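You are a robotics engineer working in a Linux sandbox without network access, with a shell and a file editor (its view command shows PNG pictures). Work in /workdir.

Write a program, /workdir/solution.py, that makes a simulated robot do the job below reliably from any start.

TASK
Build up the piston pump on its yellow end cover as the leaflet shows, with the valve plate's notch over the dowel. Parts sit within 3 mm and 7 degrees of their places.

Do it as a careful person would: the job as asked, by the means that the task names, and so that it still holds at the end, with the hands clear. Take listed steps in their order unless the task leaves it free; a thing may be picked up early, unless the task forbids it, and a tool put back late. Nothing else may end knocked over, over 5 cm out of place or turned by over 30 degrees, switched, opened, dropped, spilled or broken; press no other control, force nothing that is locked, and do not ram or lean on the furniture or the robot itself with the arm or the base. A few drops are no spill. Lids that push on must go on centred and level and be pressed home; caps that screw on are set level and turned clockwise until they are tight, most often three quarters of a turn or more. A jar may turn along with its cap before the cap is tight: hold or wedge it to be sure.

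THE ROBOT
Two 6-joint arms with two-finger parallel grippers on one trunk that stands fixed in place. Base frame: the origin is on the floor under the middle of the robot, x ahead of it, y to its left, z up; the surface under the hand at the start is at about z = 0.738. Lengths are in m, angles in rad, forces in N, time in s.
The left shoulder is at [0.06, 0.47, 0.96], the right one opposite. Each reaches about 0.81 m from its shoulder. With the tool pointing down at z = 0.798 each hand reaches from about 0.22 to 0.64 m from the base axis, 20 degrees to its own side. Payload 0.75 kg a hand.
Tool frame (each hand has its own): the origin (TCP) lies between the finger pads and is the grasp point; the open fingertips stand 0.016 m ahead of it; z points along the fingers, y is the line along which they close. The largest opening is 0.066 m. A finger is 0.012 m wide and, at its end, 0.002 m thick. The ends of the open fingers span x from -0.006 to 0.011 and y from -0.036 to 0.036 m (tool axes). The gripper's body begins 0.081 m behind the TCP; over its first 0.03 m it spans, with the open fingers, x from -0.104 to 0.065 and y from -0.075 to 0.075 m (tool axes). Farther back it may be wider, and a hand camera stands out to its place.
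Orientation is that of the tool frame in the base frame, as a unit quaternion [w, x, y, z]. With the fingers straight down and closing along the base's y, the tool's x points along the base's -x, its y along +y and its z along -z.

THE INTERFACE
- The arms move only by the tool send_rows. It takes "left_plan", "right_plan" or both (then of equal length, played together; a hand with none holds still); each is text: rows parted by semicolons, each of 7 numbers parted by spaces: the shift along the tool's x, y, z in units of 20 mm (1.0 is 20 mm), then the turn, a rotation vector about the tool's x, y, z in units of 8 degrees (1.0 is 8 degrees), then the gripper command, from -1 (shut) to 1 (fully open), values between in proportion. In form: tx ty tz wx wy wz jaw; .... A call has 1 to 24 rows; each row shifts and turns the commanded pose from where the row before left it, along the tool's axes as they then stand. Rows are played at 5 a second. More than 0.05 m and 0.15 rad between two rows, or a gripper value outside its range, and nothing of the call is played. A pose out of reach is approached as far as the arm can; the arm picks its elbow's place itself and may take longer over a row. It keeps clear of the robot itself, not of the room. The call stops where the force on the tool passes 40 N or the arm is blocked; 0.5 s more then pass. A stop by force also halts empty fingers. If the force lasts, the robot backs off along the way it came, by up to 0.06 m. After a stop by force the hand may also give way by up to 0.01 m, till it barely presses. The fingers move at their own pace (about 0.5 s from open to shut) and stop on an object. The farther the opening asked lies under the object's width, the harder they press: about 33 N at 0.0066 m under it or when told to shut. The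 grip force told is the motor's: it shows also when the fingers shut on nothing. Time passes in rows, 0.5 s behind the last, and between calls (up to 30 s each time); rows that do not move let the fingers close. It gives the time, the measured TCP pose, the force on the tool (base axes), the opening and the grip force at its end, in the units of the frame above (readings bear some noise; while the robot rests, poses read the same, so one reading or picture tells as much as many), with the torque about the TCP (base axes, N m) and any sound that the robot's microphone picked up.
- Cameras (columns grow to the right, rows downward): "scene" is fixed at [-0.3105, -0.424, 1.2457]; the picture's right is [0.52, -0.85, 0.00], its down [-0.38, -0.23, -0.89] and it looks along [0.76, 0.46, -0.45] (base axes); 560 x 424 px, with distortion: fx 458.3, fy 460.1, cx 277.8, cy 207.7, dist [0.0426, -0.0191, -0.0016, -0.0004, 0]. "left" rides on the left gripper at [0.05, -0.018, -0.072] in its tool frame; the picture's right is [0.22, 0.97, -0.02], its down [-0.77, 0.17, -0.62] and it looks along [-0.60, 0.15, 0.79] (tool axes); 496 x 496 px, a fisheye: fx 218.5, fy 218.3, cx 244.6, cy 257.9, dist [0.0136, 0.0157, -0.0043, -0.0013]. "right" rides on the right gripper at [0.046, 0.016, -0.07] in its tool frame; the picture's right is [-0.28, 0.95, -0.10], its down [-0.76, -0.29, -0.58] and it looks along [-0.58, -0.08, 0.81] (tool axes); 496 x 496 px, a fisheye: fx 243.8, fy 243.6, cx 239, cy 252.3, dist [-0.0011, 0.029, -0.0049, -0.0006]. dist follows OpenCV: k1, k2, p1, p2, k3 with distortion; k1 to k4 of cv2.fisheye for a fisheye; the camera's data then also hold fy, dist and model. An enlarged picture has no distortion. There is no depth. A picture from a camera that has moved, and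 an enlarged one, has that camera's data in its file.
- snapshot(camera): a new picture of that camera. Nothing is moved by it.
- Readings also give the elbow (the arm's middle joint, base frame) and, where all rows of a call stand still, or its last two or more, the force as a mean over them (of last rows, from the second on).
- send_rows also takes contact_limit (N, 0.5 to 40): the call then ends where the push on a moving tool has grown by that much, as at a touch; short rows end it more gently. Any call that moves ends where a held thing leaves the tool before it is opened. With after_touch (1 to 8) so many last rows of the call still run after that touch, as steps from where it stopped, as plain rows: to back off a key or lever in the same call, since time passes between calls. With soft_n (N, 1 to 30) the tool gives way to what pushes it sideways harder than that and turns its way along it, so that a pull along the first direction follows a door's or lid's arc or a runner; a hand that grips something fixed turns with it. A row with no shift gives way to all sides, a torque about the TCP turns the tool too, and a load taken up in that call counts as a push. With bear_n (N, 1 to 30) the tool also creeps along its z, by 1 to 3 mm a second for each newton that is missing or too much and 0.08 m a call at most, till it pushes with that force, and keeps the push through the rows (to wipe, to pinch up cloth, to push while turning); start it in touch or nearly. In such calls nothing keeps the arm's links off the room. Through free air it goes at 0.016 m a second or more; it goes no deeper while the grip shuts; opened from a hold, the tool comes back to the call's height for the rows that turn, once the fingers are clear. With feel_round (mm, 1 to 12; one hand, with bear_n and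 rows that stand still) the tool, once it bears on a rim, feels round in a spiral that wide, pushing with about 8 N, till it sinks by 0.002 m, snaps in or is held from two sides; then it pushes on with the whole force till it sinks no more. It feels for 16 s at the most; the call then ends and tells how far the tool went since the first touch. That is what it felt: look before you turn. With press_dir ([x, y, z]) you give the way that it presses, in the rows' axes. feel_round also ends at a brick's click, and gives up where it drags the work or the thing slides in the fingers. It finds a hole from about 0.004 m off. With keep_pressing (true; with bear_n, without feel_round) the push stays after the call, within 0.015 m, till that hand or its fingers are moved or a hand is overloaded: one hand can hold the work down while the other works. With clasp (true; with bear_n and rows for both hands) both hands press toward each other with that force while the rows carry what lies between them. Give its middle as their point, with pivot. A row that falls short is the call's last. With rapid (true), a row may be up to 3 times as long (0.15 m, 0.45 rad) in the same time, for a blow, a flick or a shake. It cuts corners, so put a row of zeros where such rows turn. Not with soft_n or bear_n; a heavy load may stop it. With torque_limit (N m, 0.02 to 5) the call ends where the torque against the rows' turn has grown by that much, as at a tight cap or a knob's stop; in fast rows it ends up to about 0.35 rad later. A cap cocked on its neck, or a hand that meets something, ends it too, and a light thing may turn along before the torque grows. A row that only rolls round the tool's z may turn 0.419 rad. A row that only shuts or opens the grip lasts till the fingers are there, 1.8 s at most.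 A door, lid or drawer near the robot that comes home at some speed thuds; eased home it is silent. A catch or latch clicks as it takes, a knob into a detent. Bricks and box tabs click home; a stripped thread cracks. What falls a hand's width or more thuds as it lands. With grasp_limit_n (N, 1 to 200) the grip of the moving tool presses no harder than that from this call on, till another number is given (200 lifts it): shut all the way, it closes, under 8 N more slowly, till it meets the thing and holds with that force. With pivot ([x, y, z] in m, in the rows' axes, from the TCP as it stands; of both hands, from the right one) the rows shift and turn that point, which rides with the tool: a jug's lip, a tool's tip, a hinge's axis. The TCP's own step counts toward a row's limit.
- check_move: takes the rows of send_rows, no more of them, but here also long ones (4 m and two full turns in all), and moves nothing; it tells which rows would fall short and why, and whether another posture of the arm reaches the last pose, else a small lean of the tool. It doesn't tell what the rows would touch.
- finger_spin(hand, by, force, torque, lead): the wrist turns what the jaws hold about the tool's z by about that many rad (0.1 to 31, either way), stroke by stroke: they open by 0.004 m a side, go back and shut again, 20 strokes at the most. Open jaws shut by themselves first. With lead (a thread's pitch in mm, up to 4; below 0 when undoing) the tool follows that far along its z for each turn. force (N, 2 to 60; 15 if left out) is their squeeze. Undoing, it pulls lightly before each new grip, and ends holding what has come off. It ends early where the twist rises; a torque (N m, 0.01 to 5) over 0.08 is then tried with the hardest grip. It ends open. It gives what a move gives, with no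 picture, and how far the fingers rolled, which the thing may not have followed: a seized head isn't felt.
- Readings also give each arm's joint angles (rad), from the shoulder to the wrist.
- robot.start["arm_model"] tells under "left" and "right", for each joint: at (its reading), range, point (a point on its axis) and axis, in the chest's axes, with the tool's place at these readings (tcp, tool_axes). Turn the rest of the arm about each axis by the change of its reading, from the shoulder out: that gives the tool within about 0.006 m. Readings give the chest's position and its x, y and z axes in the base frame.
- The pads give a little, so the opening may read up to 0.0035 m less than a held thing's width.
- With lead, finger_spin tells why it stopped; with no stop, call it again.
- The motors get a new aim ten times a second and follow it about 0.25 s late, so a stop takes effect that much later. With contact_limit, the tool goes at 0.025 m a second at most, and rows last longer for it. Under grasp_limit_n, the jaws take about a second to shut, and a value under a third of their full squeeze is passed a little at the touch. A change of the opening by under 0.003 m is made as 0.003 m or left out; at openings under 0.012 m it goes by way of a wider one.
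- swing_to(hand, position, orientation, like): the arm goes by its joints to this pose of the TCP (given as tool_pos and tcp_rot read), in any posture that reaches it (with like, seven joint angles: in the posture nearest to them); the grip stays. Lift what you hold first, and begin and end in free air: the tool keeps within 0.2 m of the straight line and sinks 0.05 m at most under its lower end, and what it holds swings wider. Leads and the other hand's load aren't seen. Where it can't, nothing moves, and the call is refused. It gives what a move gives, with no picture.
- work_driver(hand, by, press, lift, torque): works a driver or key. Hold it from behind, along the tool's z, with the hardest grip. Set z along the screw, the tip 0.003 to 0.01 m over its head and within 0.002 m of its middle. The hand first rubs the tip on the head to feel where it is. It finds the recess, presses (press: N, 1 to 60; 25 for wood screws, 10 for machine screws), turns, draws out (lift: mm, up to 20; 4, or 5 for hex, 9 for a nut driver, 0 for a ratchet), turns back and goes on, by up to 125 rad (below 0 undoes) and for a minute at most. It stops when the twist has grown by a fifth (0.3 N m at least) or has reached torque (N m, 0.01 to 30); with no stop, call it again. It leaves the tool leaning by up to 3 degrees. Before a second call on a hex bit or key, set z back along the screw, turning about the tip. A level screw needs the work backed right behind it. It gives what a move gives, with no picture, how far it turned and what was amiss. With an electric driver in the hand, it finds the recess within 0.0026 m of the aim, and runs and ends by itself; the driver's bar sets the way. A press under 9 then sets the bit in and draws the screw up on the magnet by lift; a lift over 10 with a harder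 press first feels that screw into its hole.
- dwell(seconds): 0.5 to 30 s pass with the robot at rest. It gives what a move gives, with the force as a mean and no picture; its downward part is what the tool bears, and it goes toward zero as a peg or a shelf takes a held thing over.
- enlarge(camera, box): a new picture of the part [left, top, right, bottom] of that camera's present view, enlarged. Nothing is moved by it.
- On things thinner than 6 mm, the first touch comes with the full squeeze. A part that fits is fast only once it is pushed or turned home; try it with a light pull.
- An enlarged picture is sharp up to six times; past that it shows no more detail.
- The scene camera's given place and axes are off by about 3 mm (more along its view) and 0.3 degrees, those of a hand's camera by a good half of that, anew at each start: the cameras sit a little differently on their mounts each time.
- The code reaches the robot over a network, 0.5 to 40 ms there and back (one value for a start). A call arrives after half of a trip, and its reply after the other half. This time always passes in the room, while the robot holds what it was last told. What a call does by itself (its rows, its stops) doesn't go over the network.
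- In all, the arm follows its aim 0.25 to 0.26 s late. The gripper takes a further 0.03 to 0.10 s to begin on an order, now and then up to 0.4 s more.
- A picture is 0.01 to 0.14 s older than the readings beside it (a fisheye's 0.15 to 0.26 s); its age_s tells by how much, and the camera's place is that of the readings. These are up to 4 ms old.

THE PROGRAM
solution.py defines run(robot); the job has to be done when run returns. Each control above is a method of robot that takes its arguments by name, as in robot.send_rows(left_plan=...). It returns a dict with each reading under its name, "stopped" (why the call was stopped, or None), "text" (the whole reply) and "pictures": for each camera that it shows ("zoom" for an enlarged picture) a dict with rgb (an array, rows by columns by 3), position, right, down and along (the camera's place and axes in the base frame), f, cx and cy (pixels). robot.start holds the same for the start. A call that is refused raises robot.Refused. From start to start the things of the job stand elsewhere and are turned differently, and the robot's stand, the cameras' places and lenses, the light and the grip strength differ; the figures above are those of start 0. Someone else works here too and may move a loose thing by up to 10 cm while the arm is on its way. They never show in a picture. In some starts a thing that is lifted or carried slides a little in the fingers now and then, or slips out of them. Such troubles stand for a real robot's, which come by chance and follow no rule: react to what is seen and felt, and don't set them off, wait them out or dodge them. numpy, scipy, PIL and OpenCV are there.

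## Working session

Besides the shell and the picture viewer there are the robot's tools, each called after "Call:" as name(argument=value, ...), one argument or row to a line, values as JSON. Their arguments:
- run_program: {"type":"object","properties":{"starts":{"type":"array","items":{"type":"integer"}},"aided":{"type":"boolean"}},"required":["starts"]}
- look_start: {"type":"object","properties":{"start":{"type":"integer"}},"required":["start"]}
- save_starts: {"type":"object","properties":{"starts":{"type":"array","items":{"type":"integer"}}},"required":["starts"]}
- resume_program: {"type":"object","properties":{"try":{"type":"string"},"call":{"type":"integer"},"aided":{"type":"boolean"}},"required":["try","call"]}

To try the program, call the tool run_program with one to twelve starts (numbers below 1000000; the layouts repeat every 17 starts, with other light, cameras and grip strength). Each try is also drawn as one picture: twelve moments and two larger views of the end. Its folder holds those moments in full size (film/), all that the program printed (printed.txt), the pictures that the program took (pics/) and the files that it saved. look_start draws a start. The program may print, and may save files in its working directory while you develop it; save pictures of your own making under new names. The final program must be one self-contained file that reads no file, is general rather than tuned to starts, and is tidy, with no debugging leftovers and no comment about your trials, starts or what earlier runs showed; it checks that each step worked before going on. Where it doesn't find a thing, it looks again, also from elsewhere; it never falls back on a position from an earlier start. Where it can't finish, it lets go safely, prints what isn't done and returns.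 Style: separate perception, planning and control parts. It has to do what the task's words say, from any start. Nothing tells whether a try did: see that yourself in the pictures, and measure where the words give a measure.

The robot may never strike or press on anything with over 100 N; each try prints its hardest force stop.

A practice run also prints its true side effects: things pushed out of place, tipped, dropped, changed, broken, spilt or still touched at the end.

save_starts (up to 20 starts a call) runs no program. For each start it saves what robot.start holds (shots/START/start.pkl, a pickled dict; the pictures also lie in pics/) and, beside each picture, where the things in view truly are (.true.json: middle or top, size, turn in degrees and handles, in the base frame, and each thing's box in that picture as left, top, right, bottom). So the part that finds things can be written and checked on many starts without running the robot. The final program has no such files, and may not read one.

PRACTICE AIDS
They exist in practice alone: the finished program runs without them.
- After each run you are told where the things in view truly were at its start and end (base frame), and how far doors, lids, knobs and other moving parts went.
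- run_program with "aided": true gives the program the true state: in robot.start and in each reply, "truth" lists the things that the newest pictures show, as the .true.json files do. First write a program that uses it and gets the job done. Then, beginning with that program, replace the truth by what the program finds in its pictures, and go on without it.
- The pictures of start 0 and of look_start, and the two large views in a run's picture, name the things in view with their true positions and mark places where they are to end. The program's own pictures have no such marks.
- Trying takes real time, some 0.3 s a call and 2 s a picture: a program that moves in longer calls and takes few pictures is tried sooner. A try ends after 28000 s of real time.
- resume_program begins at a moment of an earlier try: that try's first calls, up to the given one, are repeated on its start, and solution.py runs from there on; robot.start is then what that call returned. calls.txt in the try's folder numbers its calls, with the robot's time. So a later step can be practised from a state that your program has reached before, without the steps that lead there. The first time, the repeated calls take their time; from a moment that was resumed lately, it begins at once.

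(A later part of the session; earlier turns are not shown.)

```bash
cd /workdir && cat src/55_pump.py src/60_control.py
```

```text
class Pump:
    """Where the parts belong, given those that are fitted so far."""

    def __init__(self, bench):
        self.bench = bench

    def part(self, kind):
        return self.bench.all(kind, fitted=True)[0]

    def next_kind(self):
        count = sum(thing.fitted for thing in self.bench.things if thing.kind is not COVER)
        return ORDER[count] if count < len(ORDER) else None

    def guides(self, kind):
        """The fitted parts that a part has to be lined up with."""
        kinds = {VALVE: [], SHAFT: [], RETAINER: [SHAFT, BARREL], PISTON: [RETAINER]}.get(kind, [SHAFT])
        return [self.part(other) for other in (COVER, *kinds)]

    def seat(self, kind):
        """The pose in which the next part of that kind belongs."""
        cover = self.part(COVER)
        position = cover.top if kind in (VALVE, SHAFT) else self.part(SHAFT).top
        if kind is PISTON:
            # Going round in a star keeps the retainer in balance on its ball guide.
            position = apply(self.part(RETAINER).pose, BORES[3 * len(self.bench.all(PISTON, True)) % 7])
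        yaw = yaw_of(self.part(BARREL).pose if kind is RETAINER else cover.pose)
        return upright([*position[:2], cover.top[2] + kind.seated], yaw)

    @staticmethod
    def keying(kind):
        """In how many turned positions a part fits; 0 if in any."""
        return 0 if kind is BARREL else kind.symmetry

    @staticmethod
    def leeway(kind):
        """How well a part has to be lined up before it is lowered."""
        return {VALVE: 1.0, PISTON: 0.6}.get(kind, 1.3) * MM

    @staticmethod
    def entry(kind):
        """How far over its seat a part is when it first meets what guides it."""
        guide = {VALVE: 6 * MM, SHAFT: 3.5 * MM, PISTON: RETAINER.seated}.get(kind, SHAFT.seated)
        return guide + kind.height - kind.seated

    @staticmethod
    def hover(kind):
        """How far over its seat a part has to be to move freely over the pump."""
        tallest = VALVE.seated if kind in (VALVE, SHAFT) else SHAFT.seated
        return tallest + 0.014 + kind.height - kind.seated

    def release(self, kind):
        """How far over its seat a part is let go; a piston slides home by its own weight."""
        return self.entry(kind) - 5 * MM if kind is PISTON else 0.0

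    def station(self, kind):
        top = self.seat(kind)[:3, 3] + self.release(kind) * UP
        return Station(top, kind.grip_depth, min(2 * kind.radius + 8 * MM, FULL_OPENING),
                       self.hover(kind) - self.release(kind), near(self.bench.solids(), top))


# ------------------------------------------------------------------------------------------------
# Control
# ------------------------------------------------------------------------------------------------

class Failed(Exception):
    """A step did not work."""


class Stopped(Failed):
    """The robot ended a move early."""


class Lost(Failed):
    """A part is not where it was last seen."""

    def __init__(self, thing, place):
        super().__init__(f"the {thing.kind.name} is no longer where it was")
        self.thing, self.place = thing, place


def read_tool(reply, hand):
    w, *axis = np.array(reply[hand + "_tcp_rot"]) / norm(reply[hand + "_tcp_rot"])
    cross = skew(axis)
    return make_pose(np.eye(3) + 2 * w * cross + 2 * cross @ cross, reply[hand + "_tool_pos"])


class Slack:
    """Learns how far each joint's aim has to lead it.

    The lead is a slow drift, a sag under weight, friction against the way it goes, and an
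    offset that comes anew whenever the robot is asked for another orientation.
    """

    FRICTION = np.array([4.5, 13, 7, 1.5, 1.5, 1.5]) * 1e-3
    OFFSET = np.array([2, 3, 4.5, 5, 5, 5]) * 1e-3
    NOISE = np.array([0.9, 2, 1.6, 1.5, 1.5, 1.5]) * 1e-3

    def __init__(self):
        self.terms = np.outer(self.FRICTION, [0, 0, 1, 0])
        self.covariance = np.array([np.diag([0.01, 0.004, 0.3 * f, 0])**2 for f in self.FRICTION])

    def lead(self, torques, ways):
        return self.terms[:, 0] + self.terms[:, 1] * torques + self.terms[:, 2] * ways + self.terms[:, 3]

    def doubt(self):
        self.covariance[:, 0, 0] += 0.008**2

    def renew_offset(self):
        self.terms[:, 3] = self.covariance[:, 3] = self.covariance[:, :, 3] = 0
        self.covariance[:, 3, 3] = self.OFFSET**2

    def learn(self, leads, torques, ways, travel):
        for joint, (terms, covariance) in enumerate(zip(self.terms, self.covariance)):
            covariance[0, 0] += 0.004**2 * travel
            covariance[3, 3] += (0.5 * self.NOISE[joint])**2
            features = np.array([1, torques[joint], ways[joint], 1])
            surprise = leads[joint] - terms @ features
            if ways[joint]:
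                gain = covariance @ features / (features @ covariance @ features + self.NOISE[joint]**2)
                terms += gain * surprise
                covariance -= np.outer(gain, features @ covariance)
                terms[2] = max(terms[2], 0.2 * self.FRICTION[joint])
            else:
                terms[3] += surprise - np.clip(surprise, -terms[2], terms[2])


class Arm:
    """Moves one arm to true poses, works its gripper and takes its pictures."""

    ROW_SHIFT, ROW_TURN = 0.04, 0.13
    LEAST_MOVE = 0.0007
    IDLE_COST = np.array([150, 400, 200])
    STIFFNESS = np.array([210, 210, 200, 65, 70, 20])
    PRECISION = spread_of(0.25 * MM, 1.0 * MM, 0.7 * DEG, 1.0 * DEG)

    def __init__(self, robot, hand, calibration):
        self.robot, self.hand, self.calibration = robot, hand, calibration
        self.chain = CHAINS[hand]
        self.slack = Slack()
        self.jaw = 1.0
        self.held = None    # the thing in the fingers
        self.hold = None    # its pose in the tool frame
        self.lens = Lens(robot.start["pictures"][hand])
        self._read(robot.start)
        self.aim = self.joints

    @property
    def load(self):
        return self.held.kind.mass if self.held else 0.0

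    @property
    def stance(self):
        return Stance(self.hand, self.joints, self.load)

    @property
    def tool(self):
        return self.calibration.tool(self.stance)

    @property
    def camera(self):
        return self.calibration.camera(self.stance)

    @property
    def grips(self):
        """Whether the fingers stand as far apart as the held part is wide."""
        return -5.5 * MM < self.opening - 2 * self.held.kind.radius < 1.5 * MM

    def _read(self, reply):
        """Takes the joint angles that agree best with all of the rounded readings."""
        joints = np.delete(np.array(reply[self.hand + "_joint angles"], float), 2)
        back = inverse(self.chain.forward(joints))
        weights = np.array([10, 10, 10, 1, 1, 1])
        rows = np.vstack([adjoint(back) @ self.chain.screws(joints) * weights[:, None], np.eye(6)])
        wanted = np.append(to_motion(back @ read_tool(reply, self.hand)) * weights, np.zeros(6))
        self.joints = joints + np.linalg.lstsq(rows, wanted, rcond=None)[0]
        self.opening = reply[self.hand + "_width"]

    def _rows(self, start, end, jaw):
        motion = to_motion(inverse(self.chain.forward(start)) @ self.chain.forward(end))
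        if norm(motion[:3]) > 0.049 or norm(motion[3:]) > 0.148:
            middle = (start + end) / 2
            return self._rows(start, middle, jaw) + self._rows(middle, end, jaw)
        return [" ".join(f"{v:.6f}" for v in (*motion[:3] / 0.02, *motion[3:] / (8 * DEG), jaw))]

    def _send(self, aims, jaws=None):
        """Plays one row for each set of joint aims."""
        rows = []
        for aim, jaw in zip(aims, [self.jaw] * len(aims) if jaws is None else jaws):
            aim = np.clip(self.aim + wrap(aim - self.aim), Chain.LOWER, Chain.UPPER)
            rows += self._rows(self.aim, aim, jaw)
            self.aim, self.jaw = aim, jaw
        for first in range(0, len(rows), 24):
            reply = self.robot.send_rows(**{self.hand + "_plan": "; ".join(rows[first:first + 24])})
            self._read(reply)
            if reply["stopped"] or "out of reach" in reply["text"]:
                self.aim = self.joints
                self.slack.doubt()
                raise Stopped(reply["stopped"] or "the arm cannot go there")

    def _lead(self, joints, ways):
        return self.slack.lead(self.chain.weight_torques(joints, self.load), ways)

    def _drive(self, aims, ways, free=True):
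        """Plays the aims and, in free air, learns from where the joints end."""
        before = self.joints
        self._send(aims)
        if free:
            self.slack.learn(self.aim - self.joints, self.chain.weight_torques(self.joints, self.load),
                             ways * (abs(self.joints - before) > self.LEAST_MOVE), norm(self.joints - before))

    def _joints_for(self, tool):
        return self.calibration.joints(self.hand, tool, self.load)

    def follow(self, poses, speed=1.0):
        """Moves through the poses, starting and ending gently."""
        steps = [to_motion(inverse(a) @ b) for a, b in zip(poses, poses[1:])]
        rows = np.cumsum([0] + [max(norm(s[:3]) / self.ROW_SHIFT, norm(s[3:]) / self.ROW_TURN)
                                for s in steps]) / speed
        count = int(rows[-1]) + 3
        pace = np.minimum(np.minimum(np.arange(count), np.arange(count)[::-1]) + 1, 3)
        marks = np.append(0, np.cumsum(pace)) * rows[-1] / pace.sum()
        knots = np.unwrap([self._joints_for(tool) for tool in poses], axis=0)
        path = np.column_stack([np.interp(marks, rows, column) for column in knots.T])
        change = np.diff(path, axis=0)
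        ways = np.sign(change) * (abs(change) > self.LEAST_MOVE)
        self.slack.renew_offset()
        self._drive([joints + self._lead(joints, way) for joints, way in zip(path[1:], ways)], ways[-1])

    def bear(self, poses, force):
        """Plays one row for each pose while the hand presses down with about that force."""
        aims = []
        for joints in map(self._joints_for, poses):
            torques = self.chain.weight_torques(joints, force / 9.81) - self.chain.weight_torques(joints, 0)
            aims.append(joints + torques / self.STIFFNESS + self._lead(joints, np.clip(torques, -1, 1)))
        self._send(aims)

    def _best_shift(self, goal, point):
        """The shift of the aim that brings the point (in the tool frame) nearest to the goal.

        While one of the first three joints is held by friction, the wrist alone answers a shift,
        and tips the tool. Returns the shift, the way each joint goes, and the motion left over.
        """
        tool = self.tool
        wrist = apply(tool, -Chain.HAND * UP)
        screws = adjoint(upright(-wrist)) @ self.chain.screws(self._joints_for(tool))
        axes, carry = screws[3:, :3], screws[:3, :3]
        sliding = np.vstack([carry, np.zeros((3, 3))]) / self.PRECISION[:, None]
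        stuck = np.vstack([skew(apply(tool, point) - wrist) @ axes, -axes]) / self.PRECISION[:, None]
        wanted = np.append(-self.miss(goal, point), to_motion(goal @ inverse(tool))[3:]) / self.PRECISION
        low, high = ((self.joints + self._lead(self.joints, way) - self.aim)[:3] for way in (-1, 1))
        options = []
        for ways in map(np.array, itertools.product((-1, 0, 1), repeat=3)):
            change = np.where(ways > 0, high, low) * abs(ways)
            effect = np.vstack([np.where(ways, sliding, stuck), np.diag(np.where(ways, 1, self.IDLE_COST))])
            change += np.linalg.lstsq(effect, np.append(wanted - stuck @ change, np.zeros(3)), rcond=None)[0]
            idle = np.clip(change, low, high)
            left = wanted - sliding @ (change - idle) - stuck @ idle
            doubt = 0.2 * (sliding - stuck) * idle**2 / (high - low)
            moves = np.append(change - idle, -np.linalg.solve(screws[3:, 3:], axes @ change))
            options.append((left @ left + (doubt**2).sum(), carry @ change, np.sign(moves), left * self.PRECISION))
        return min(options, key=lambda option: option[0])[1:]

    def step(self, goal, point, free=True, turn=1.3 * DEG):
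        """One short move toward a pose; the aim is only turned if more than that turn would be left."""
        if norm(self.miss(goal, point)[:2]) > 0.025:
            raise Stopped("the arm does not follow")
        shift, ways, left = self._best_shift(goal, point)
        count = int(norm(self.miss(goal, point)) / (4 * MM if free else 2 * MM)) + 1
        shares = np.append(np.arange(1, count + 1) / count, 1)
        if norm(left[3:]) < turn and abs(left[2]) < 2.5 * MM:
            aims = [self.chain.solve(shifted(self.chain.forward(self.aim), share * shift)) for share in shares]
        else:
            change = wrap(self._joints_for(goal) - self.joints)
            ways = np.sign(change)
            self.slack.renew_offset()
            aims = [self.joints + share * change + self._lead(self.joints, ways) for share in shares]
        self._drive(aims, ways, free)

    def miss(self, goal, point):
        return apply(self.tool, point) - apply(goal, point)

    def approach(self, goal, point, tolerance):
        """Comes down onto a pose in free air, and again from higher while the point ends too far aside."""
        for rise in np.array([0, 14, 14, 14, 14, 14]) * MM:
            if rise:
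                self.step(shifted(goal, rise * UP), point)
            for height in np.array([36, 24, 14, 9, 5.5, 3, 1, 0]) * MM:
                if self.miss(goal, point)[2] > height + 0.7 * MM:
                    self.step(shifted(goal, height * UP), point)
                *aside, above = self.miss(goal, point)
                if above < 1.7 * MM and norm(aside) < tolerance:
                    return
                if above > height + 0.011:
                    raise Stopped("something is in the way")
            tolerance *= 1.1

    def lower(self, goal, point, stride):
        """Goes down until the point is at the goal or something bears it; returns the height left."""
        stalls = 0
        while (left := self.miss(goal, point)[2]) > 0.8 * MM and stalls < 3:
            drop = min(stride, 0.6 * left + 1.2 * MM, left + 0.3 * MM) + stalls * 2.5 * MM
            self.step(shifted(goal, (left - drop) * UP), point, free=False)
            stalls = stalls + 1 if left - self.miss(goal, point)[2] < 0.6 * MM else 0
        return left

    def lift(self, height, point, gentle=0.0):
        """Goes straight up, in short corrected steps over the first, gentle part of the way."""
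        start = self.tool
        for rise in np.linspace(0, gentle, int(gentle / 0.011) + 2)[1:] if gentle else []:
            self.step(shifted(start, rise * UP), point, free=False)
        if height > gentle + 2 * MM:
            self.follow(straight(self.tool, shifted(start, height * UP)), 0.4)

    def settle(self):
        """Waits until the arm has stopped creeping."""
        for _ in range(4):
            before = self.tool
            self._send([self.aim])
            if norm(self.tool[:3, 3] - before[:3, 3]) < 0.35 * MM:
                return

    def set_opening(self, opening, rows=1):
        """Opens or closes the fingers over that many rows and waits for them."""
        jaw = float(np.clip(2 * opening / FULL_OPENING - 1, -1, 1))
        if abs(jaw - self.jaw) > 0.01:
            now = np.clip(2 * self.opening / FULL_OPENING - 1, -1, 1)
            jaws = [*np.linspace(now, jaw, rows + 1)[1:], jaw]
            self._send([self.aim] * len(jaws), jaws)

    def _view(self, picture, plane):
        tool = camera_pose(picture) @ inverse(self.calibration.nominal_mounts[self.hand])
        stance = Stance(self.hand, self.chain.solve(tool), self.load)
        return View(picture, stance, self.calibration.mount(self.hand), self.opening,
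                    inverse(self.calibration.camera(stance)) @ plane)

    def snapshot(self):
        picture = self.robot.snapshot(camera=self.hand)["pictures"][self.hand]
        return self._view(picture, upright(self.calibration.table * UP))

    def zoom(self, pose, radius, depth):
        """An enlarged view of a disc and that depth under it; None if it is out of the picture."""
        local = inverse(self.camera) @ pose
        if local[2, 3] < np.cos(Lens.FIELD) * norm(local[:3, 3]):
            return None
        box = self.lens.box_round(apply(local, cylinder_points(radius, depth)))
        picture = self.robot.enlarge(camera=self.hand, box=box)["pictures"]["zoom"]
        return self._view(picture, pose @ upright(-depth * UP))
```

```bash
cd /workdir && cat src/65_mover.py src/70_job.py src/90_run.py
```

```text
class Mover:
    """Takes one arm at a time to places over the bench, while the other waits at its own side."""

    def __init__(self, robot, bench, planner):
        self.bench, self.planner = bench, planner
        self.arms = {hand: Arm(robot, hand, bench.calibration) for hand in SIDE}
        self.parked = set()

    def _go(self, arm, goal, speed=1.0):
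        points = hand_points(arm.opening)
        if arm.held:
            kind = arm.held.kind
            points = np.vstack([points, apply(arm.hold, cylinder_points(kind.radius, kind.height, 3))])
        for leg in self.planner.route(arm.hand, arm.tool, goal, points, self.bench.solids(arm.held)):
            arm.follow(leg, speed)

    def _viewpoint(self, arm, place, height, spin, lean):
        eye = np.array([*place[:2], self.bench.calibration.table + height])
        tool = self.planner.viewpoint(arm.hand, eye, self.bench.solids(), -spin * SIDE[arm.hand], lean)
        if tool is None:
            raise Failed("there is no place to look from")
        return tool

    def park(self, arm):
        if arm.hand not in self.parked:
            self._go(arm, self._viewpoint(arm, [0.40, -0.42 * SIDE[arm.hand]], 0.33, 0.35, 30 * DEG))
            self.parked.add(arm.hand)

    def travel(self, arm, goal, speed=1.0):
        self.park(self.arms[OTHER[arm.hand]])
        self.parked.discard(arm.hand)
        self._go(arm, goal, speed)

    def look_from(self, arm, place, height, spin=0.35, lean=25 * DEG):
        """Brings the empty hand's camera over a place, that high over the table."""
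        self.travel(arm, self._viewpoint(arm, place, height, spin, lean))
        arm.set_opening(FULL_OPENING)
        arm.settle()

    def nearest_arm(self, place):
        return self.arms["left" if place[1] > 0 else "right"]


# ------------------------------------------------------------------------------------------------
# The job
# ------------------------------------------------------------------------------------------------

class Scout:
    """Carries the hands' cameras over the bench to find things."""

    ROUNDS = [[(0.37, 0.12), (0.36, 0.35), (0.58, 0.37), (0.57, 0.14)],
              [(0.28, 0.23), (0.47, 0.25), (0.47, 0.48), (0.68, 0.27), (0.6, 0.03), (0.3, 0.03), (0.28, 0.45)]]

    def __init__(self, bench, mover):
        self.bench, self.mover, self.calibration = bench, mover, bench.calibration

    def sight_cover(self, arm, guess, reach):
        """A view and a good fit of the cover, as seen by a hand that may be some degrees off."""
        view = self.bench.view(arm, COVER, guess, reach)
        fit = view and locate(view, COVER, inverse(self.calibration.camera(view.stance)) @ guess, reach,
                              all_yaws(COVER, 4 * DEG), (-0.014, 0.0, 0.014), 4 * DEG)
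        return (view, fit) if fit and fit.quality > GOOD_FIT else (None, None)

    def find_cover(self):
        for place in ((0.43, 0.02), (0.43, -0.04), (0.38, 0.2), (0.38, -0.2), (0.52, 0.12), (0.52, -0.12)):
            arm = self.mover.nearest_arm(place)
            self.mover.look_from(arm, place, 0.33, lean=22 * DEG)
            plane = upright([*arm.camera[:2, 3], self.calibration.table + COVER.height])
            for _, pose in candidates(arm.snapshot(), COVER, inverse(arm.camera) @ plane, 0.25, 4):
                _, fit = self.sight_cover(arm, arm.camera @ pose, 0.015)
                if fit:
                    cover = Thing(COVER, self.bench.pose_of(fit), fitted=True)
                    self.bench.record(cover, fit, COVER.height, stays=0.06)
                    return cover
        raise Failed("the end cover is nowhere to be seen")

    def calibrate(self, cover):
        """Looks at the cover from several sides with each hand, and finds its dowel."""
        dowel = []
        for arm in self.mover.arms.values():
            seen = 0
            for height, spin, lean in ((0.3, 0.3, 35), (0.25, 1.3, 15), (0.23, 2.6, 5),
                                       (0.23, 0.9, 40), (0.2, 0.3, 30)):
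                self.mover.look_from(arm, cover.top, height if seen else 0.3, spin, lean * DEG)
                reach = 0.025 if seen else 0.06
                view, fit = self.sight_cover(arm, cover.pose, reach)
                if fit:
                    self.bench.record(cover, fit, stays=reach)
                    dowel.append(dowel_scores(view, fit.pose))
                    seen += 1
            if seen < 3:
                raise Failed("the end cover cannot be made out")
        cover.pose = cover.pose @ upright((0, 0, 0), np.nanmedian(dowel, axis=0).argmax() * TURN / 4)

    def missing(self):
        return [kind for kind in MOST_DISTINCT_FIRST if self.bench.lacks(kind)]

    def survey(self):
        """Finds the cover, the fixtures and all parts."""
        cover = self.find_cover()
        self.bench.things.append(cover)
        self.calibrate(cover)
        for arm in self.tour(self.ROUNDS[0], ("right", "left"), 0.31, 20 * DEG):
            self.bench.survey(arm)
        self.bench.fixtures = self.bench.chart.fixtures(self.calibration.table, cover.solid)
        self.comb()

    def tour(self, places, hands, height, lean):
        """Stops with each hand over the places on its own side."""
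        for hand, (x, y) in itertools.product(hands, places):
            self.mover.look_from(self.mover.arms[hand], (x, -y * SIDE[hand]), height, lean=lean)
            yield self.mover.arms[hand]

    def comb(self):
        """Looks all over the bench until no part is missing."""
        for places in self.ROUNDS:
            for arm in self.tour(places, ("left", "right"), 0.3, 10 * DEG):
                self.bench.scan(arm, self.missing())
                if not self.missing():
                    return


class Job:
    """Fits the parts one after the other."""

    def __init__(self, robot):
        mounts = {hand: inverse(read_tool(robot.start, hand)) @ camera_pose(robot.start["pictures"][hand])
                  for hand in SIDE}
        self.calibration = Calibration(mounts)
        self.bench = Bench(self.calibration)
        self.pump = Pump(self.bench)
        self.planner = Planner(self.calibration)
        self.mover = Mover(robot, self.bench, self.planner)
        self.scout = Scout(self.bench, self.mover)

    # Picking

    def pick_station(self, thing):
        kind = thing.kind
        rise = 0.034 if kind in (PISTON, SHAFT) else 0.02
        return Station(thing.top, kind.grip_depth, min(2 * kind.radius + 13 * MM, FULL_OPENING),
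                       max(rise, kind.grip_depth + 0.012), near(self.bench.solids(thing), thing.top))

    def pick(self, thing, plan):
        arm, station = self.mover.arms[plan.hand], self.pick_station(thing)
        safe = max(station.rise, self.calibration.table + 0.072 + station.depth - station.top[2])
        for height in sorted({safe, station.depth + 0.012}, reverse=True):
            self.mover.travel(arm, grip_pose(thing.top + height * UP, station.depth, plan.pick_heading, plan.lean))
            arm.set_opening(station.opening)
            arm.settle()
            if not self.bench.observe(arm, thing, 10 * MM):
                raise Lost(thing, thing.top)
        goal = grip_pose(thing.top, station.depth, plan.pick_heading, plan.lean)
        point = apply(inverse(goal), thing.top)
        arm.approach(shifted(goal, (station.depth + 2 * MM) * UP), point, 1.6 * MM)
        if arm.lower(goal, point, 7 * MM) > 3 * MM:
            raise Failed(f"the fingers do not get round the {thing.kind.name}")
        hold = inverse(arm.tool) @ thing.pose
        arm.set_opening(2 * thing.kind.radius - 3 * MM, rows=5)
        arm.set_opening(0.0)
        hold[1, 3] = 0
        arm.held, arm.hold = thing, hold
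        self.check_grip(arm)
        if thing.kind.berth == ON_PEDESTAL and thing.kind.hole <= WIDEST_SPIGOT and not self.tip_loose(arm):
            arm.held = None
            arm.set_opening(station.opening)
            arm.lift(station.rise, point)
            raise Failed(f"the {thing.kind.name} sits tight on its spigot")
        arm.lift(station.rise, apply(hold, -thing.kind.height * UP), station.rise)
        self.check_grip(arm)

    def tip_loose(self, arm):
        """Tips a gripped plate toward the board's middle, so that the board stays down; tells if it gave.

        A plate that sits tight on its spigot would take the board along if it were simply lifted.
        """
        start, axis = arm.tool, upright(arm.held.top, heading_of(arm.tool))
        way = -np.sign(apply(inverse(axis), self.bench.fixtures[0].pose[:3, 3])[1])
        for first, last, rows in ((0, 7, 20), (7, 8, 24), (8, 9, 24), (9, 10, 24)):
            arm.bear([axis @ make_pose(rot_x(way * angle * DEG)) @ inverse(axis) @ start
                      for angle in np.linspace(first, last, rows)], 4.0)
            if self.bench.observe_held(arm) and tilt_of(arm.tool @ arm.hold) > 5 * DEG:
                return True
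        return False

    @staticmethod
    def check_grip(arm):
        if not arm.grips:
            raise Failed(f"the {arm.held.kind.name} is not in the fingers")

    # Fitting

    @staticmethod
    def tool_for(arm, seat, heading, keying):
        """The tool pose that puts the held part on the seat, with a heading near the given one."""
        turn = wrap(heading - heading_of(seat @ inverse(arm.hold)))
        if keying:
            turn -= wrap(turn, TURN / keying)
        return seat @ upright((0, 0, 0), turn) @ inverse(arm.hold)

    def check_hold(self, arm):
        arm.settle()
        self.check_grip(arm)
        if not self.bench.observe_held(arm):
            raise Failed(f"the {arm.held.kind.name} cannot be made out in the fingers")

    def insert(self, arm, heading):
        """Lines the held part up and lowers it onto its guide; tells whether it went on."""
        kind, pump = arm.held.kind, self.pump
        entry, hover = pump.entry(kind), pump.hover(kind)

        def seated():
            return self.tool_for(arm, pump.seat(kind), heading, pump.keying(kind))

        aside = (pump.part(COVER).top - pump.seat(kind)[:3, 3]) * [1, 1, 0] - (0.035 + kind.radius) * direction(heading)
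        self.mover.travel(arm, shifted(seated(), (hover + 4 * MM) * UP + aside), 0.7)
        self.check_hold(arm)
        for guide in pump.guides(kind):
            self.bench.observe(arm, guide)
        arm.follow(straight(arm.tool, shifted(seated(), hover * UP)), 0.4)
        self.check_hold(arm)
        goal, foot = seated(), apply(arm.hold, -kind.height * UP)
        arm.approach(shifted(goal, (entry + 2 * MM) * UP), foot, pump.leeway(kind))
        if arm.lower(shifted(goal, (entry - 5 * MM) * UP), foot, 4 * MM) > 1.5 * MM:
            arm.lift(hover - entry, foot, 0.01)
            return False
        arm.lower(shifted(goal, pump.release(kind) * UP), foot, 0.013)
        return True

    def let_go(self, arm, opening, rise):
        thing, arm.held = arm.held, None
        thing.pose, thing.mark = arm.tool @ arm.hold, None
        arm.set_opening(opening, rows=3)
        arm.lift(rise, arm.hold[:3, 3])

    def verify(self, arm, thing, heading):
        """Looks whether a part that was let go on the pump sits in its place."""
        kind, cover = thing.kind, self.pump.part(COVER)
        seat = self.pump.seat(kind)
        thing.pose = upright(seat[:3, 3], yaw_of(thing.pose))
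        spin = wrap(heading - arm.chain.bearing(cover.top)) * -SIDE[arm.hand]
        self.mover.look_from(arm, seat[:3, 3] - 0.05 * direction(heading), 0.26, spin, 30 * DEG)
        self.bench.observe(arm, cover)
        fit = self.bench.measure(arm, kind, thing.pose, 6 * MM, lifts=(0, 5 * MM))
        if fit is None:
            thing.fitted = True
            print('UNVERIFIED', kind.name)
            if kind is PISTON: raise Failed('piston')
            return
        thing.fitted = True
        self.bench.record(thing, fit, COVER.height + kind.seated)

    def fit(self, kind):
        station, keying = self.pump.station(kind), self.pump.keying(kind)
        options = []
        for thing in self.bench.all(kind, False):
            turn = yaw_of(self.pump.seat(kind)) - yaw_of(thing.pose)
            plan = next(self.planner.plans(self.pick_station(thing), station, turn=turn, symmetry=keying), None)
            if plan:
                options.append((plan, thing))
        if not options:
            raise Failed(f"no way to fit the {kind.name}")
        plan, thing = min(options, key=lambda option: option[0].cost)
        arm = self.mover.arms[plan.hand]
        self.pick(thing, plan)
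        if not any(self.insert(arm, plan.place_heading) for _ in range(3)):
            raise Failed(f"the {kind.name} does not go in")
        self.let_go(arm, station.opening, station.depth + 0.012)
        self.verify(arm, thing, plan.place_heading)

    def search(self, kind, place):
        arm = self.mover.nearest_arm(place)
        for back in (0.03, 0.13, -0.08):
            self.mover.look_from(arm, place - back * direction(arm.chain.bearing(place)), 0.27, lean=10 * DEG)
            self.bench.scan(arm, [kind])
            if not self.bench.lacks(kind):
                return
        self.scout.comb()

    def assemble(self):
        troubles = 0
        while (kind := self.pump.next_kind()):
            try:
                self.fit(kind)
            except Failed as trouble:
                print(repr(trouble)[:150])
                troubles += 1
                for arm in self.mover.arms.values():
                    if arm.held:
                        arm.settle()
                        if not arm.grips:
                            trouble = Lost(arm.held, arm.tool[:3, 3])
                            arm.held = None
                if 'tight' in str(trouble) and troubles < 12:
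                    continue
                if not isinstance(trouble, Lost) or troubles > 8:
                    raise
                self.bench.things.remove(trouble.thing)
                self.search(kind, trouble.place)


def run(robot):
    job = Job(robot)
    job.scout.survey()
    job.assemble()
    for arm in job.mover.arms.values():
        job.mover.park(arm)
```

```bash
cd /workdir && cat src/30_views.py src/40_bench.py
```

```text
# ------------------------------------------------------------------------------------------------
# Perception: pictures and edge fitting
# ------------------------------------------------------------------------------------------------

def sample(image, pixels):
    """Bilinear samples of an image at a 2-D array of pixel positions; zero outside."""
    return cv2.remap(image, pixels.astype(np.float32), None, cv2.INTER_LINEAR)


def camera_pose(picture):
    u, _, v = np.linalg.svd(np.array([picture["right"], picture["down"], picture["along"]]).T)
    return make_pose(u @ v, picture["position"])


class Lens:
    """Maps points in a camera's frame to pixels."""

    FIELD = 1.08    # the usable angle from the axis
    WIDEST = 1.7    # the same for an enlarged picture, as a tangent

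    def __init__(self, picture):
        self.focal = np.array([picture["f"], picture.get("fy", picture["f"])])
        self.centre = np.array([picture["cx"], picture["cy"]]) - 0.5
        self.fisheye = picture["dist"] if picture.get("model") == "fisheye" else None
        self.size = picture["rgb"].shape[0]

    def project(self, points):
        points = np.asarray(points)
        if self.fisheye is None:
            scale = 1 / np.maximum(points[..., 2], MM)
        else:
            radius = np.hypot(points[..., 0], points[..., 1]) + 1e-12
            angle = np.minimum(np.arctan2(radius, points[..., 2]), 1.6)
            scale = angle * np.polyval([*self.fisheye[::-1], 1], angle**2) / radius
        return points[..., :2] * scale[..., None] * self.focal + self.centre

    def box_round(self, points):
        """The box to enlarge, so that the undistorted picture shows the points and is still sharp."""
        flat = np.clip(points[:, :2] / np.maximum(points[:, 2:], MM), -self.WIDEST, self.WIDEST)
        half = max(np.ptp(flat, axis=0).max() / 2, self.size / 12 / self.focal[0])
        middle = np.clip((flat.min(0) + flat.max(0)) / 2, half - self.WIDEST, self.WIDEST - half)
        corners = [[*(middle + half * np.array(side)), 1] for side in itertools.product((-1, 1), repeat=2)]
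        inner = np.sort(self.project(corners), axis=0)[1:3]
        return [int(round(value)) for value in np.clip(inner, 0, self.size - 1).ravel()]


@dataclass
class Stance:
    """How an arm stood when it took a picture."""

    hand: str
    joints: np.ndarray
    load: float


class View:
    """A hand camera's picture, with a mask of the pixels where nothing is known to hide a plane."""

    def __init__(self, picture, stance, mount, opening, plane):
        self.rgb = np.asarray(picture["rgb"], np.uint8)
        self.lens = Lens(picture)
        self.stance = stance
        self.plane = plane
        self.clear = np.zeros(self.rgb.shape[:2], np.uint8)
        self.clear[3:-3, 3:-3] = 1
        if self.lens.fisheye is not None:
            rows, columns = np.indices(self.clear.shape)
            radius = np.hypot(columns - self.lens.centre[0], rows - self.lens.centre[1])
            self.clear[radius > Lens.FIELD * self.lens.focal[0]] = 0
        for side in (-1, 1):
            sections = [apply(inverse(mount), finger_section(back, opening, side))
                        for back in np.linspace(-0.001, 0.075, 13)]
            for near, far in zip(sections, sections[1:]):
                self.hide(np.vstack([near, far]), margin=0.008)

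    def hide(self, points, margin=0.003):
        """Masks a convex body, given by points in the camera's frame, with a margin in rad."""
        heights = apply(inverse(self.plane), points)[:, 2:]
        if heights.max() > 1.5 * MM:
            pixels = self.lens.project(points - np.minimum(heights, 0) * self.plane[:3, 2])
            hull = cv2.convexHull(np.clip(pixels, -2e4, 2e4).astype(np.int32))
            cv2.fillConvexPoly(self.clear, hull, 0)
            cv2.polylines(self.clear, [hull], True, 0, int(2 * margin * self.lens.focal[0]) + 1)

    def hide_cylinder(self, top, radius, height):
        self.hide(apply(top, cylinder_points(radius, height)))

    def shows(self, points):
        return sample(self.clear, self.lens.project(points)[None])[0] > 0

    def flatten(self, plane, half, step):
        """The picture and its mask, drawn onto a square of the plane (a pose in the camera's frame)."""
        count = int(round(half / step))
        ticks = np.arange(-count, count + 1) * step
        points = (plane[:3, 3] + ticks[None, :, None] * plane[:3, 0]
                  + ticks[:, None, None] * plane[:3, 1])
        pixels = self.lens.project(points)
        image = self.rgb.astype(np.float32)
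        shrink = step * self.lens.focal[0] / norm(plane[:3, 3])
        if shrink > 1.3:
            image = cv2.GaussianBlur(image, (0, 0), 0.4 * shrink)
        return sample(image, pixels), sample(self.clear, pixels)


def gradients(image, blur):
    smooth = cv2.GaussianBlur(image.astype(np.float32), (0, 0), blur)
    return cv2.Scharr(smooth, -1, 1, 0) / 32, cv2.Scharr(smooth, -1, 0, 1) / 32


def edge_field(image, clear):
    """Each pixel's edge direction as a doubled angle, of length one where the edge is distinct."""
    gx, gy = gradients(image, 0.6)
    add = np.ones((1, 3), np.float32)
    xx, yy, xy = (cv2.transform(product, add) for product in (gx * gx, gy * gy, gx * gy))
    weight = clear / (xx + yy + 40)
    return cv2.merge([(xx - yy) * weight, 2 * xy * weight])


def edge_template(kind, yaw, eye, step):
    """The edge field that a part would leave on the plane of its top, seen from the eye."""
    turned = kind.edges_from(eye @ rot_z(yaw))[:, :3] @ rot_z(yaw).T
    flat = eye[:2] + (turned[:, :2] - eye[:2]) * (eye[2] / (eye[2] - turned[:, 2:]))
    angle = 2 * (np.arctan2(kind.edges[:, 4], kind.edges[:, 3]) + yaw) + np.pi
    reach = int(kind.radius / step) + 3
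    cells = np.clip(np.round(flat / step).astype(int) + reach, 0, 2 * reach)
    template = np.zeros((2 * reach + 1, 2 * reach + 1, 2), np.float32)
    np.add.at(template, (cells[:, 1], cells[:, 0]), np.column_stack([np.cos(angle), np.sin(angle)]))
    return cv2.GaussianBlur(template, (0, 0), 0.6) / len(angle)


def match_scores(field, kind, yaws, eye, step):
    """For each cell of an edge field, how well the part fits there and at which of the yaws."""
    templates = [edge_template(kind, yaw, eye, step) for yaw in yaws]
    reach = len(templates[0]) // 2
    padded = cv2.copyMakeBorder(field, reach, reach, reach, reach, cv2.BORDER_CONSTANT)
    scores = np.array([cv2.matchTemplate(padded, t, cv2.TM_CCORR) for t in templates])
    return scores.max(0), np.asarray(yaws)[scores.argmax(0)]


def peaks(scores, count, spacing):
    """The best cells (row, column) of a score map, no two nearer than the spacing."""
    scores = scores.copy()
    for _ in range(count):
        row, column = np.unravel_index(scores.argmax(), scores.shape)
        yield row, column
        cv2.circle(scores, (int(column), int(row)), int(spacing), -1, -1)


def all_yaws(kind, spacing):
    if not kind.symmetry:
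        return [0.0]
    period = TURN / kind.symmetry
    return wrap(np.linspace(0, period, int(np.ceil(period / spacing)), endpoint=False), period)


def search(view, kind, guess, reach, yaws):
    """The likeliest pose of a part in the plane of the guess, within that reach of it."""
    step = kind.radius / 28
    field = edge_field(*view.flatten(guess, kind.radius + reach, step))
    scores, best_yaw = match_scores(field, kind, yaws, inverse(guess)[:3, 3], step)
    offsets = (np.dstack(np.indices(scores.shape)[::-1]) - len(scores) // 2) * step
    scores[norm(offsets, axis=2) > reach] = -1
    cell = np.unravel_index(scores.argmax(), scores.shape)
    return guess @ upright([*offsets[cell], 0], best_yaw[cell])


def candidates(view, kind, plane, half, count):
    """Scores and poses of the places in a square of a plane that look most like a part's top."""
    step = max(kind.radius / 24, norm(plane[:3, 3]) / 300)
    image, clear = view.flatten(plane, half + kind.radius, step)
    scores, yaws = match_scores(edge_field(image, clear), kind, all_yaws(kind, (20 if kind is VALVE else 7) * DEG),
                                inverse(plane)[:3, 3], step)
    face = cylinder_points((kind.radius + kind.hole) / 2, 0, 1)[:, :2] / step
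    for row, column in peaks(scores, count, kind.radius / step):
        own, around = np.median(sample(image, np.array([face, 3 * face]) + [column, row]), axis=1)
        hollow = not kind.hole and own.sum() < 0.4 * around.sum()
        offset = (np.array([column, row]) - len(scores) // 2) * step
        if kind.tint * (own[0] - own[2]) >= 0 and not hollow and norm(offset) < half:
            yield scores[row, column], plane @ upright([*offset, 0], yaws[row, column])


@dataclass
class Fit:
    """A part's pose in a camera's frame.

    The edges' misfit after a small motion in the part's own axes is weights @ motion + misfit.
    """

    pose: np.ndarray
    weights: np.ndarray
    misfit: np.ndarray
    quality: float
    stance: Stance

    def residual(self, pose):
        return self.weights @ to_motion(inverse(self.pose) @ pose) + self.misfit

    def blend(self, guess, spread):
        """The pose that agrees best with the edges and with a guess of that spread."""
        rows = np.vstack([self.weights, np.diag(1 / np.asarray(spread))])
        wanted = np.concatenate([-self.residual(guess), np.zeros(6)])
        return guess @ to_pose(np.linalg.lstsq(rows, wanted, rcond=None)[0])


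def spread_of(level, height, tilt, yaw):
    return np.array([level, level, height, tilt, tilt, yaw])


def project_edges(lens, edges, pose):
    """Pixels and normals of edge samples, and their shift along these per motion of the part."""
    points, tangents = apply(pose, edges[:, :3]), edges[:, 3:6] @ pose[:3, :3].T
    flat = points[:, :2] / points[:, 2:]
    along = (tangents[:, :2] - flat * tangents[:, 2:]) * lens.focal
    normals = along[:, ::-1] * [1, -1] / norm(along, axis=1, keepdims=True)
    scaled = normals * lens.focal
    slope = (np.column_stack([scaled, -(scaled * flat).sum(1)]) / points[:, 2:]) @ pose[:3, :3]
    return lens.project(points), normals, np.hstack([slope, np.cross(edges[:, :3], slope)])


def find_edges(slopes, pixels, normals, polarity, reach):
    """For each sample, the distance to the best edge along its normal, and whether there is one."""
    steps = np.arange(-np.ceil(reach.max()) - 1, np.ceil(reach.max()) + 1.1, 0.5)
    probes = pixels[:, None] + steps[None, :, None] * normals[:, None]
    gx, gy = (sample(slope, probes) for slope in slopes)
    across = gx * normals[:, None, :1] + gy * normals[:, None, 1:]
    strength = norm(across, axis=2)
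    usable = ((strength**2 > 0.8 * (gx**2 + gy**2).sum(2)) & (strength > 1.8)
              & (across.sum(2) * polarity[:, None] >= 0) & (abs(steps) <= reach))
    crest = (strength >= np.roll(strength, 1, 1)) & (strength > np.roll(strength, -1, 1))
    score = usable * crest * np.sqrt(strength) * np.exp(-0.7 * (steps / reach)**2)
    best, rows = np.clip(score.argmax(1), 2, len(steps) - 3), np.arange(len(pixels))
    before, at, after = (strength[rows, best + i] for i in (-2, 0, 2))
    fine = np.clip(0.5 * (before - after) / np.minimum(before - 2 * at + after, -1e-3), -0.7, 0.7)
    return steps[best] + fine, score.max(1) > 0


def fit_edges(view, kind, guess, spread):
    """Refines a part's pose in an enlarged picture; None if too little of it shows."""
    slopes = gradients(view.rgb, 0.8)
    pixel = norm(guess[:3, 3]) / view.lens.focal[0]
    tolerance = max(1.0, 0.16 * MM / pixel)
    widest = max((0.3 * MM + kind.radius / 18) / pixel, 2 * tolerance)
    pose = guess
    for reach in np.geomspace(widest, 2 * tolerance, 7):
        edges = kind.edges_from(inverse(pose)[:3, 3])
        shown = view.shows(apply(pose, edges[:, :3]))
        if shown.mean() < 0.25:
            return None
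        edges = edges[shown]
        pixels, normals, jacobian = project_edges(view.lens, edges, pose)
        bevel = np.cross(edges[:, 3:6], UP) * edges[:, 8:] - abs(edges[:, 8:]) * UP
        half = (jacobian[:, :3] * bevel).sum(1) / 2
        across, found = find_edges(slopes, pixels + half[:, None] * normals, normals, edges[:, 6],
                                   reach + abs(half[:, None]))
        motion, drift = np.zeros(6), to_motion(inverse(guess) @ pose)
        for _ in range(4):
            offset = across - abs(half) * np.sign(across - jacobian @ motion)
            weight = found / (1 + (4 * (offset - jacobian @ motion) / reach)**2) / tolerance**2
            information = (jacobian.T * weight) @ jacobian
            motion = np.linalg.solve(information + np.diag(spread**-2.0),
                                     jacobian.T @ (weight * offset) - drift / spread**2)
        pose = pose @ to_pose(motion)
    rest = offset - jacobian @ motion
    good = found & (abs(rest) < tolerance + kind.radius / 250 / pixel)
    shares = [good[kind.groups[shown] == group].mean() for group in range(len(kind.curves))
              if (kind.groups[shown] == group).sum() >= 6]
    values, axes = np.linalg.eigh(information + 1e-6 * np.eye(6))
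    weights = (axes * np.sqrt(values)).T
    misfit = -np.linalg.solve(weights.T, jacobian.T @ (weight * rest))
    # An edge seen a little too wide or narrow all round reads as a change of distance.
    blur = weights[:, :3] @ inverse(pose)[:3, 3] * (0.03 * MM + 0.15 * pixel) / kind.radius
    soften = np.linalg.inv(np.linalg.cholesky(np.eye(6) + np.outer(blur, blur)))
    quality = (good.mean() + min(shares, default=0)) / 2 * min(1.0, 0.6 + shown.mean())
    return Fit(pose, soften @ weights, soften @ misfit, quality, view.stance)


def locate(view, kind, guess, reach, yaws, lifts=(0.0,), tilt=0.5 * DEG):
    """The best fit of a part near a guess, tried at each of the lifts along the line of sight, or None."""
    spread, eye = spread_of(3 * MM, 5 * MM, tilt, 0.1), inverse(guess)[:3, 3]
    fits = [fit_edges(view, kind, search(view, kind, guess @ upright(lift * eye / eye[2]), reach, yaws), spread)
            for lift in lifts]
    return max(filter(None, fits), key=lambda fit: fit.quality, default=None)


def dowel_scores(view, cover):
    """How sharply something stands out at each of the four places where the dowel may be."""
    scores = np.full(4, np.nan)
    for quarter in range(4):
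        plane = cover @ upright(rot_z(quarter * TURN / 4) @ DOWEL)
        image, clear = view.flatten(plane, 5 * MM, 0.4 * MM)
        if clear.all():
            grey = np.log(image.mean(2) + 30)
            detail = cv2.GaussianBlur(grey, (0, 0), 0.8) - cv2.GaussianBlur(grey, (0, 0), 2.0)
            scores[quarter] = abs(detail[6:-6, 6:-6]).mean()
    return scores


# ------------------------------------------------------------------------------------------------
# Perception: what stands on the bench
# ------------------------------------------------------------------------------------------------

GOOD_FIT, SURE_FIT = 0.5, 0.6
LIKELY_MATCH = 0.42


@dataclass(eq=False)
class Thing:
    kind: Kind
    pose: np.ndarray
    mark: Landmark = None
    fitted: bool = False

    @property
    def top(self):
        return self.pose[:3, 3]

    @property
    def solid(self):
        if self.kind is COVER:
            return Solid(self.pose, COVER.height, half=(0.064, 0.056))
        return Solid(self.pose, self.kind.height, self.kind.radius)


class Bench:
    """The robot's knowledge of the parts, kept up to date by looking at them."""

    def __init__(self, calibration):
        self.calibration = calibration
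        self.chart = Chart()
        self.things = []
        self.fixtures = []

    def all(self, kind, fitted=None):
        return [t for t in self.things if t.kind is kind and fitted in (None, t.fitted)]

    def lacks(self, kind):
        return len(self.all(kind)) < ORDER.count(kind)

    def solids(self, without=None):
        table = Solid(upright(self.calibration.table * UP), 0.2, 2.0)
        return [table, *self.fixtures, *(t.solid for t in self.things if t is not without)]

    def view(self, arm, kind, pose, reach):
        """An enlarged view of a part near a pose, with the held part and taller neighbours masked."""
        view = arm.zoom(pose, kind.radius + reach, kind.relief)
        if view:
            to_camera = inverse(self.calibration.camera(view.stance))
            for thing in self.things:
                top = arm.tool @ arm.hold if thing is arm.held else thing.pose
                above = top[2, 3] - pose[2, 3]
                if above > 3 * MM and thing.kind is not COVER and level_distance(top, pose) < 0.15:
                    view.hide_cylinder(to_camera @ top, thing.kind.radius, min(thing.kind.height, above))
        return view

    def measure(self, arm, kind, pose, reach, yaws=None, lifts=(0.0,), tilt=0.5 * DEG):
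        """A good fit of a part near that pose, or None."""
        view = self.view(arm, kind, pose, reach)
        if view is None:
            return None
        guess = inverse(self.calibration.camera(view.stance)) @ pose
        fit = locate(view, kind, guess, reach, all_yaws(kind, 4 * DEG) if yaws is None else yaws, lifts, tilt)
        return fit if fit and fit.quality > GOOD_FIT else None

    def pose_of(self, fit, guess=None, spread=None):
        """A fit's pose in the base frame, blended with a guess if one is given."""
        camera = self.calibration.camera(fit.stance)
        return camera @ (fit.pose if guess is None else fit.blend(inverse(camera) @ guess, spread))

    def level_of(self, kind, pose):
        """The height over the table of a part's top, if it stands on the likeliest support at its place."""
        feet, table = [0.0], self.calibration.table
        for solid in (*self.fixtures[:2], *(cover.solid for cover in self.all(COVER))):
            top = solid.pose[2, 3] - table
            outside = (abs(apply(inverse(solid.pose), pose[:3, 3])[:2]) - solid.half).max()
            if outside < 0.01:
                feet = [top, max(top + kind.berth, 0)] if outside < -0.01 else [top, *feet]
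        return min(feet, key=lambda foot: abs(table + foot + kind.height - pose[2, 3])) + kind.height

    def record(self, thing, fit, level=None, stays=1.2 * MM):
        """Takes in a fit of an upright thing; farther off than `stays`, it has been moved."""
        level = level or thing.mark.level
        seen = self.pose_of(fit)
        spread = spread_of(0.05, 0.3 * MM, 0.15 * DEG, 0.2)
        guess = upright([*seen[:2, 3], self.calibration.table + level], yaw_of(seen))
        seen = self.pose_of(fit, guess, spread) if stays < 0.01 else seen
        if (thing.mark is None or level_distance(seen, thing.mark.pose) > stays
                or abs(wrap(yaw_of(seen) - thing.mark.state[3])) * thing.kind.radius > stays):
            thing.mark = Landmark(np.append(seen[:3, 3], yaw_of(seen)), level)
        self.calibration.add(fit, thing.mark)
        thing.pose = self.pose_of(fit, thing.mark.pose, spread)

    def observe(self, arm, thing, reach=8 * MM):
        """Looks at an upright thing again; tells whether it is there."""
        fit = self.measure(arm, thing.kind, thing.pose, reach)
        if fit:
            self.record(thing, fit, stays=(1.2 if thing.fitted else 4) * MM)
        return fit is not None

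    def observe_held(self, arm):
        """Measures how the held part sits in the fingers; tells whether it was seen."""
        kind, mount = arm.held.kind, self.calibration.mount(arm.hand)
        view = arm.zoom(arm.tool @ arm.hold, kind.radius + 7 * MM, kind.relief)
        yaws = np.arange(-20, 21, 4) * DEG if kind.symmetry else [0.0]
        fit = locate(view, kind, inverse(mount) @ arm.hold, 7 * MM, yaws, (0, -4 * MM), 4 * DEG)
        if fit is None or fit.quality < GOOD_FIT:
            return False
        arm.hold = mount @ fit.pose
        return True

    def survey(self, arm):
        """A plain picture, which also goes into the chart."""
        view = arm.snapshot()
        self.chart.add(view, self.calibration.camera(view.stance), self.calibration.table)
        return view

    def scan(self, arm, kinds):
        """Adds the upright parts of those kinds that stand under the hand's camera and are not yet known."""
        view = self.survey(arm)
        camera, table = self.calibration.camera(view.stance), self.calibration.table
        for kind in kinds:
            for thing in self.things:
                view.hide_cylinder(inverse(camera) @ thing.pose, thing.kind.radius + MM, thing.kind.height)
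            planes = [inverse(camera) @ upright([*camera[:2, 3], table + foot + kind.height])
                      for foot in (3 * MM, 22 * MM)]
            found = [c for plane in planes for c in candidates(view, kind, plane, 0.7 * (camera[2, 3] - table), 20)]
            tried, misses = [], 0
            for score, pose in sorted(found, key=lambda candidate: -candidate[0]):
                if score < LIKELY_MATCH or misses == 3 or not self.lacks(kind):
                    break
                place, ray = camera @ pose, pose[:3, 3] / norm(pose[:3, 3])
                sight = np.linspace(place[:3, 3] + 0.015 * UP, camera[:3, 3], 30)
                if (all(norm(np.cross(pose[:3, 3], other)) > kind.radius for other in tried)
                        and view.shows(apply(pose, cylinder_points(kind.radius, 0, 1))).mean() > 0.8
                        and all(solid.distances(sight).min() > 0 for solid in self.solids())):
                    tried.append(ray)
                    misses += not self.identify(arm, kind, place)

    def identify(self, arm, kind, place):
        """Looks closely whether a part of that kind stands near a pose, and adds it if so."""
        fit = self.measure(arm, kind, place, 5 * MM, lifts=np.array([-12, -4, 4, 10]) * MM)
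        if fit and fit.quality > SURE_FIT:
            seen = self.pose_of(fit)
            level = self.level_of(kind, seen)
            doubt = (0.008 + 0.3 * MM / kind.radius) * norm(fit.pose[:3, 3])
            if abs(seen[2, 3] - self.calibration.table - level) < doubt:
                self.things.append(Thing(kind, seen))
                self.record(self.things[-1], fit, level)
                return True
        return False
```

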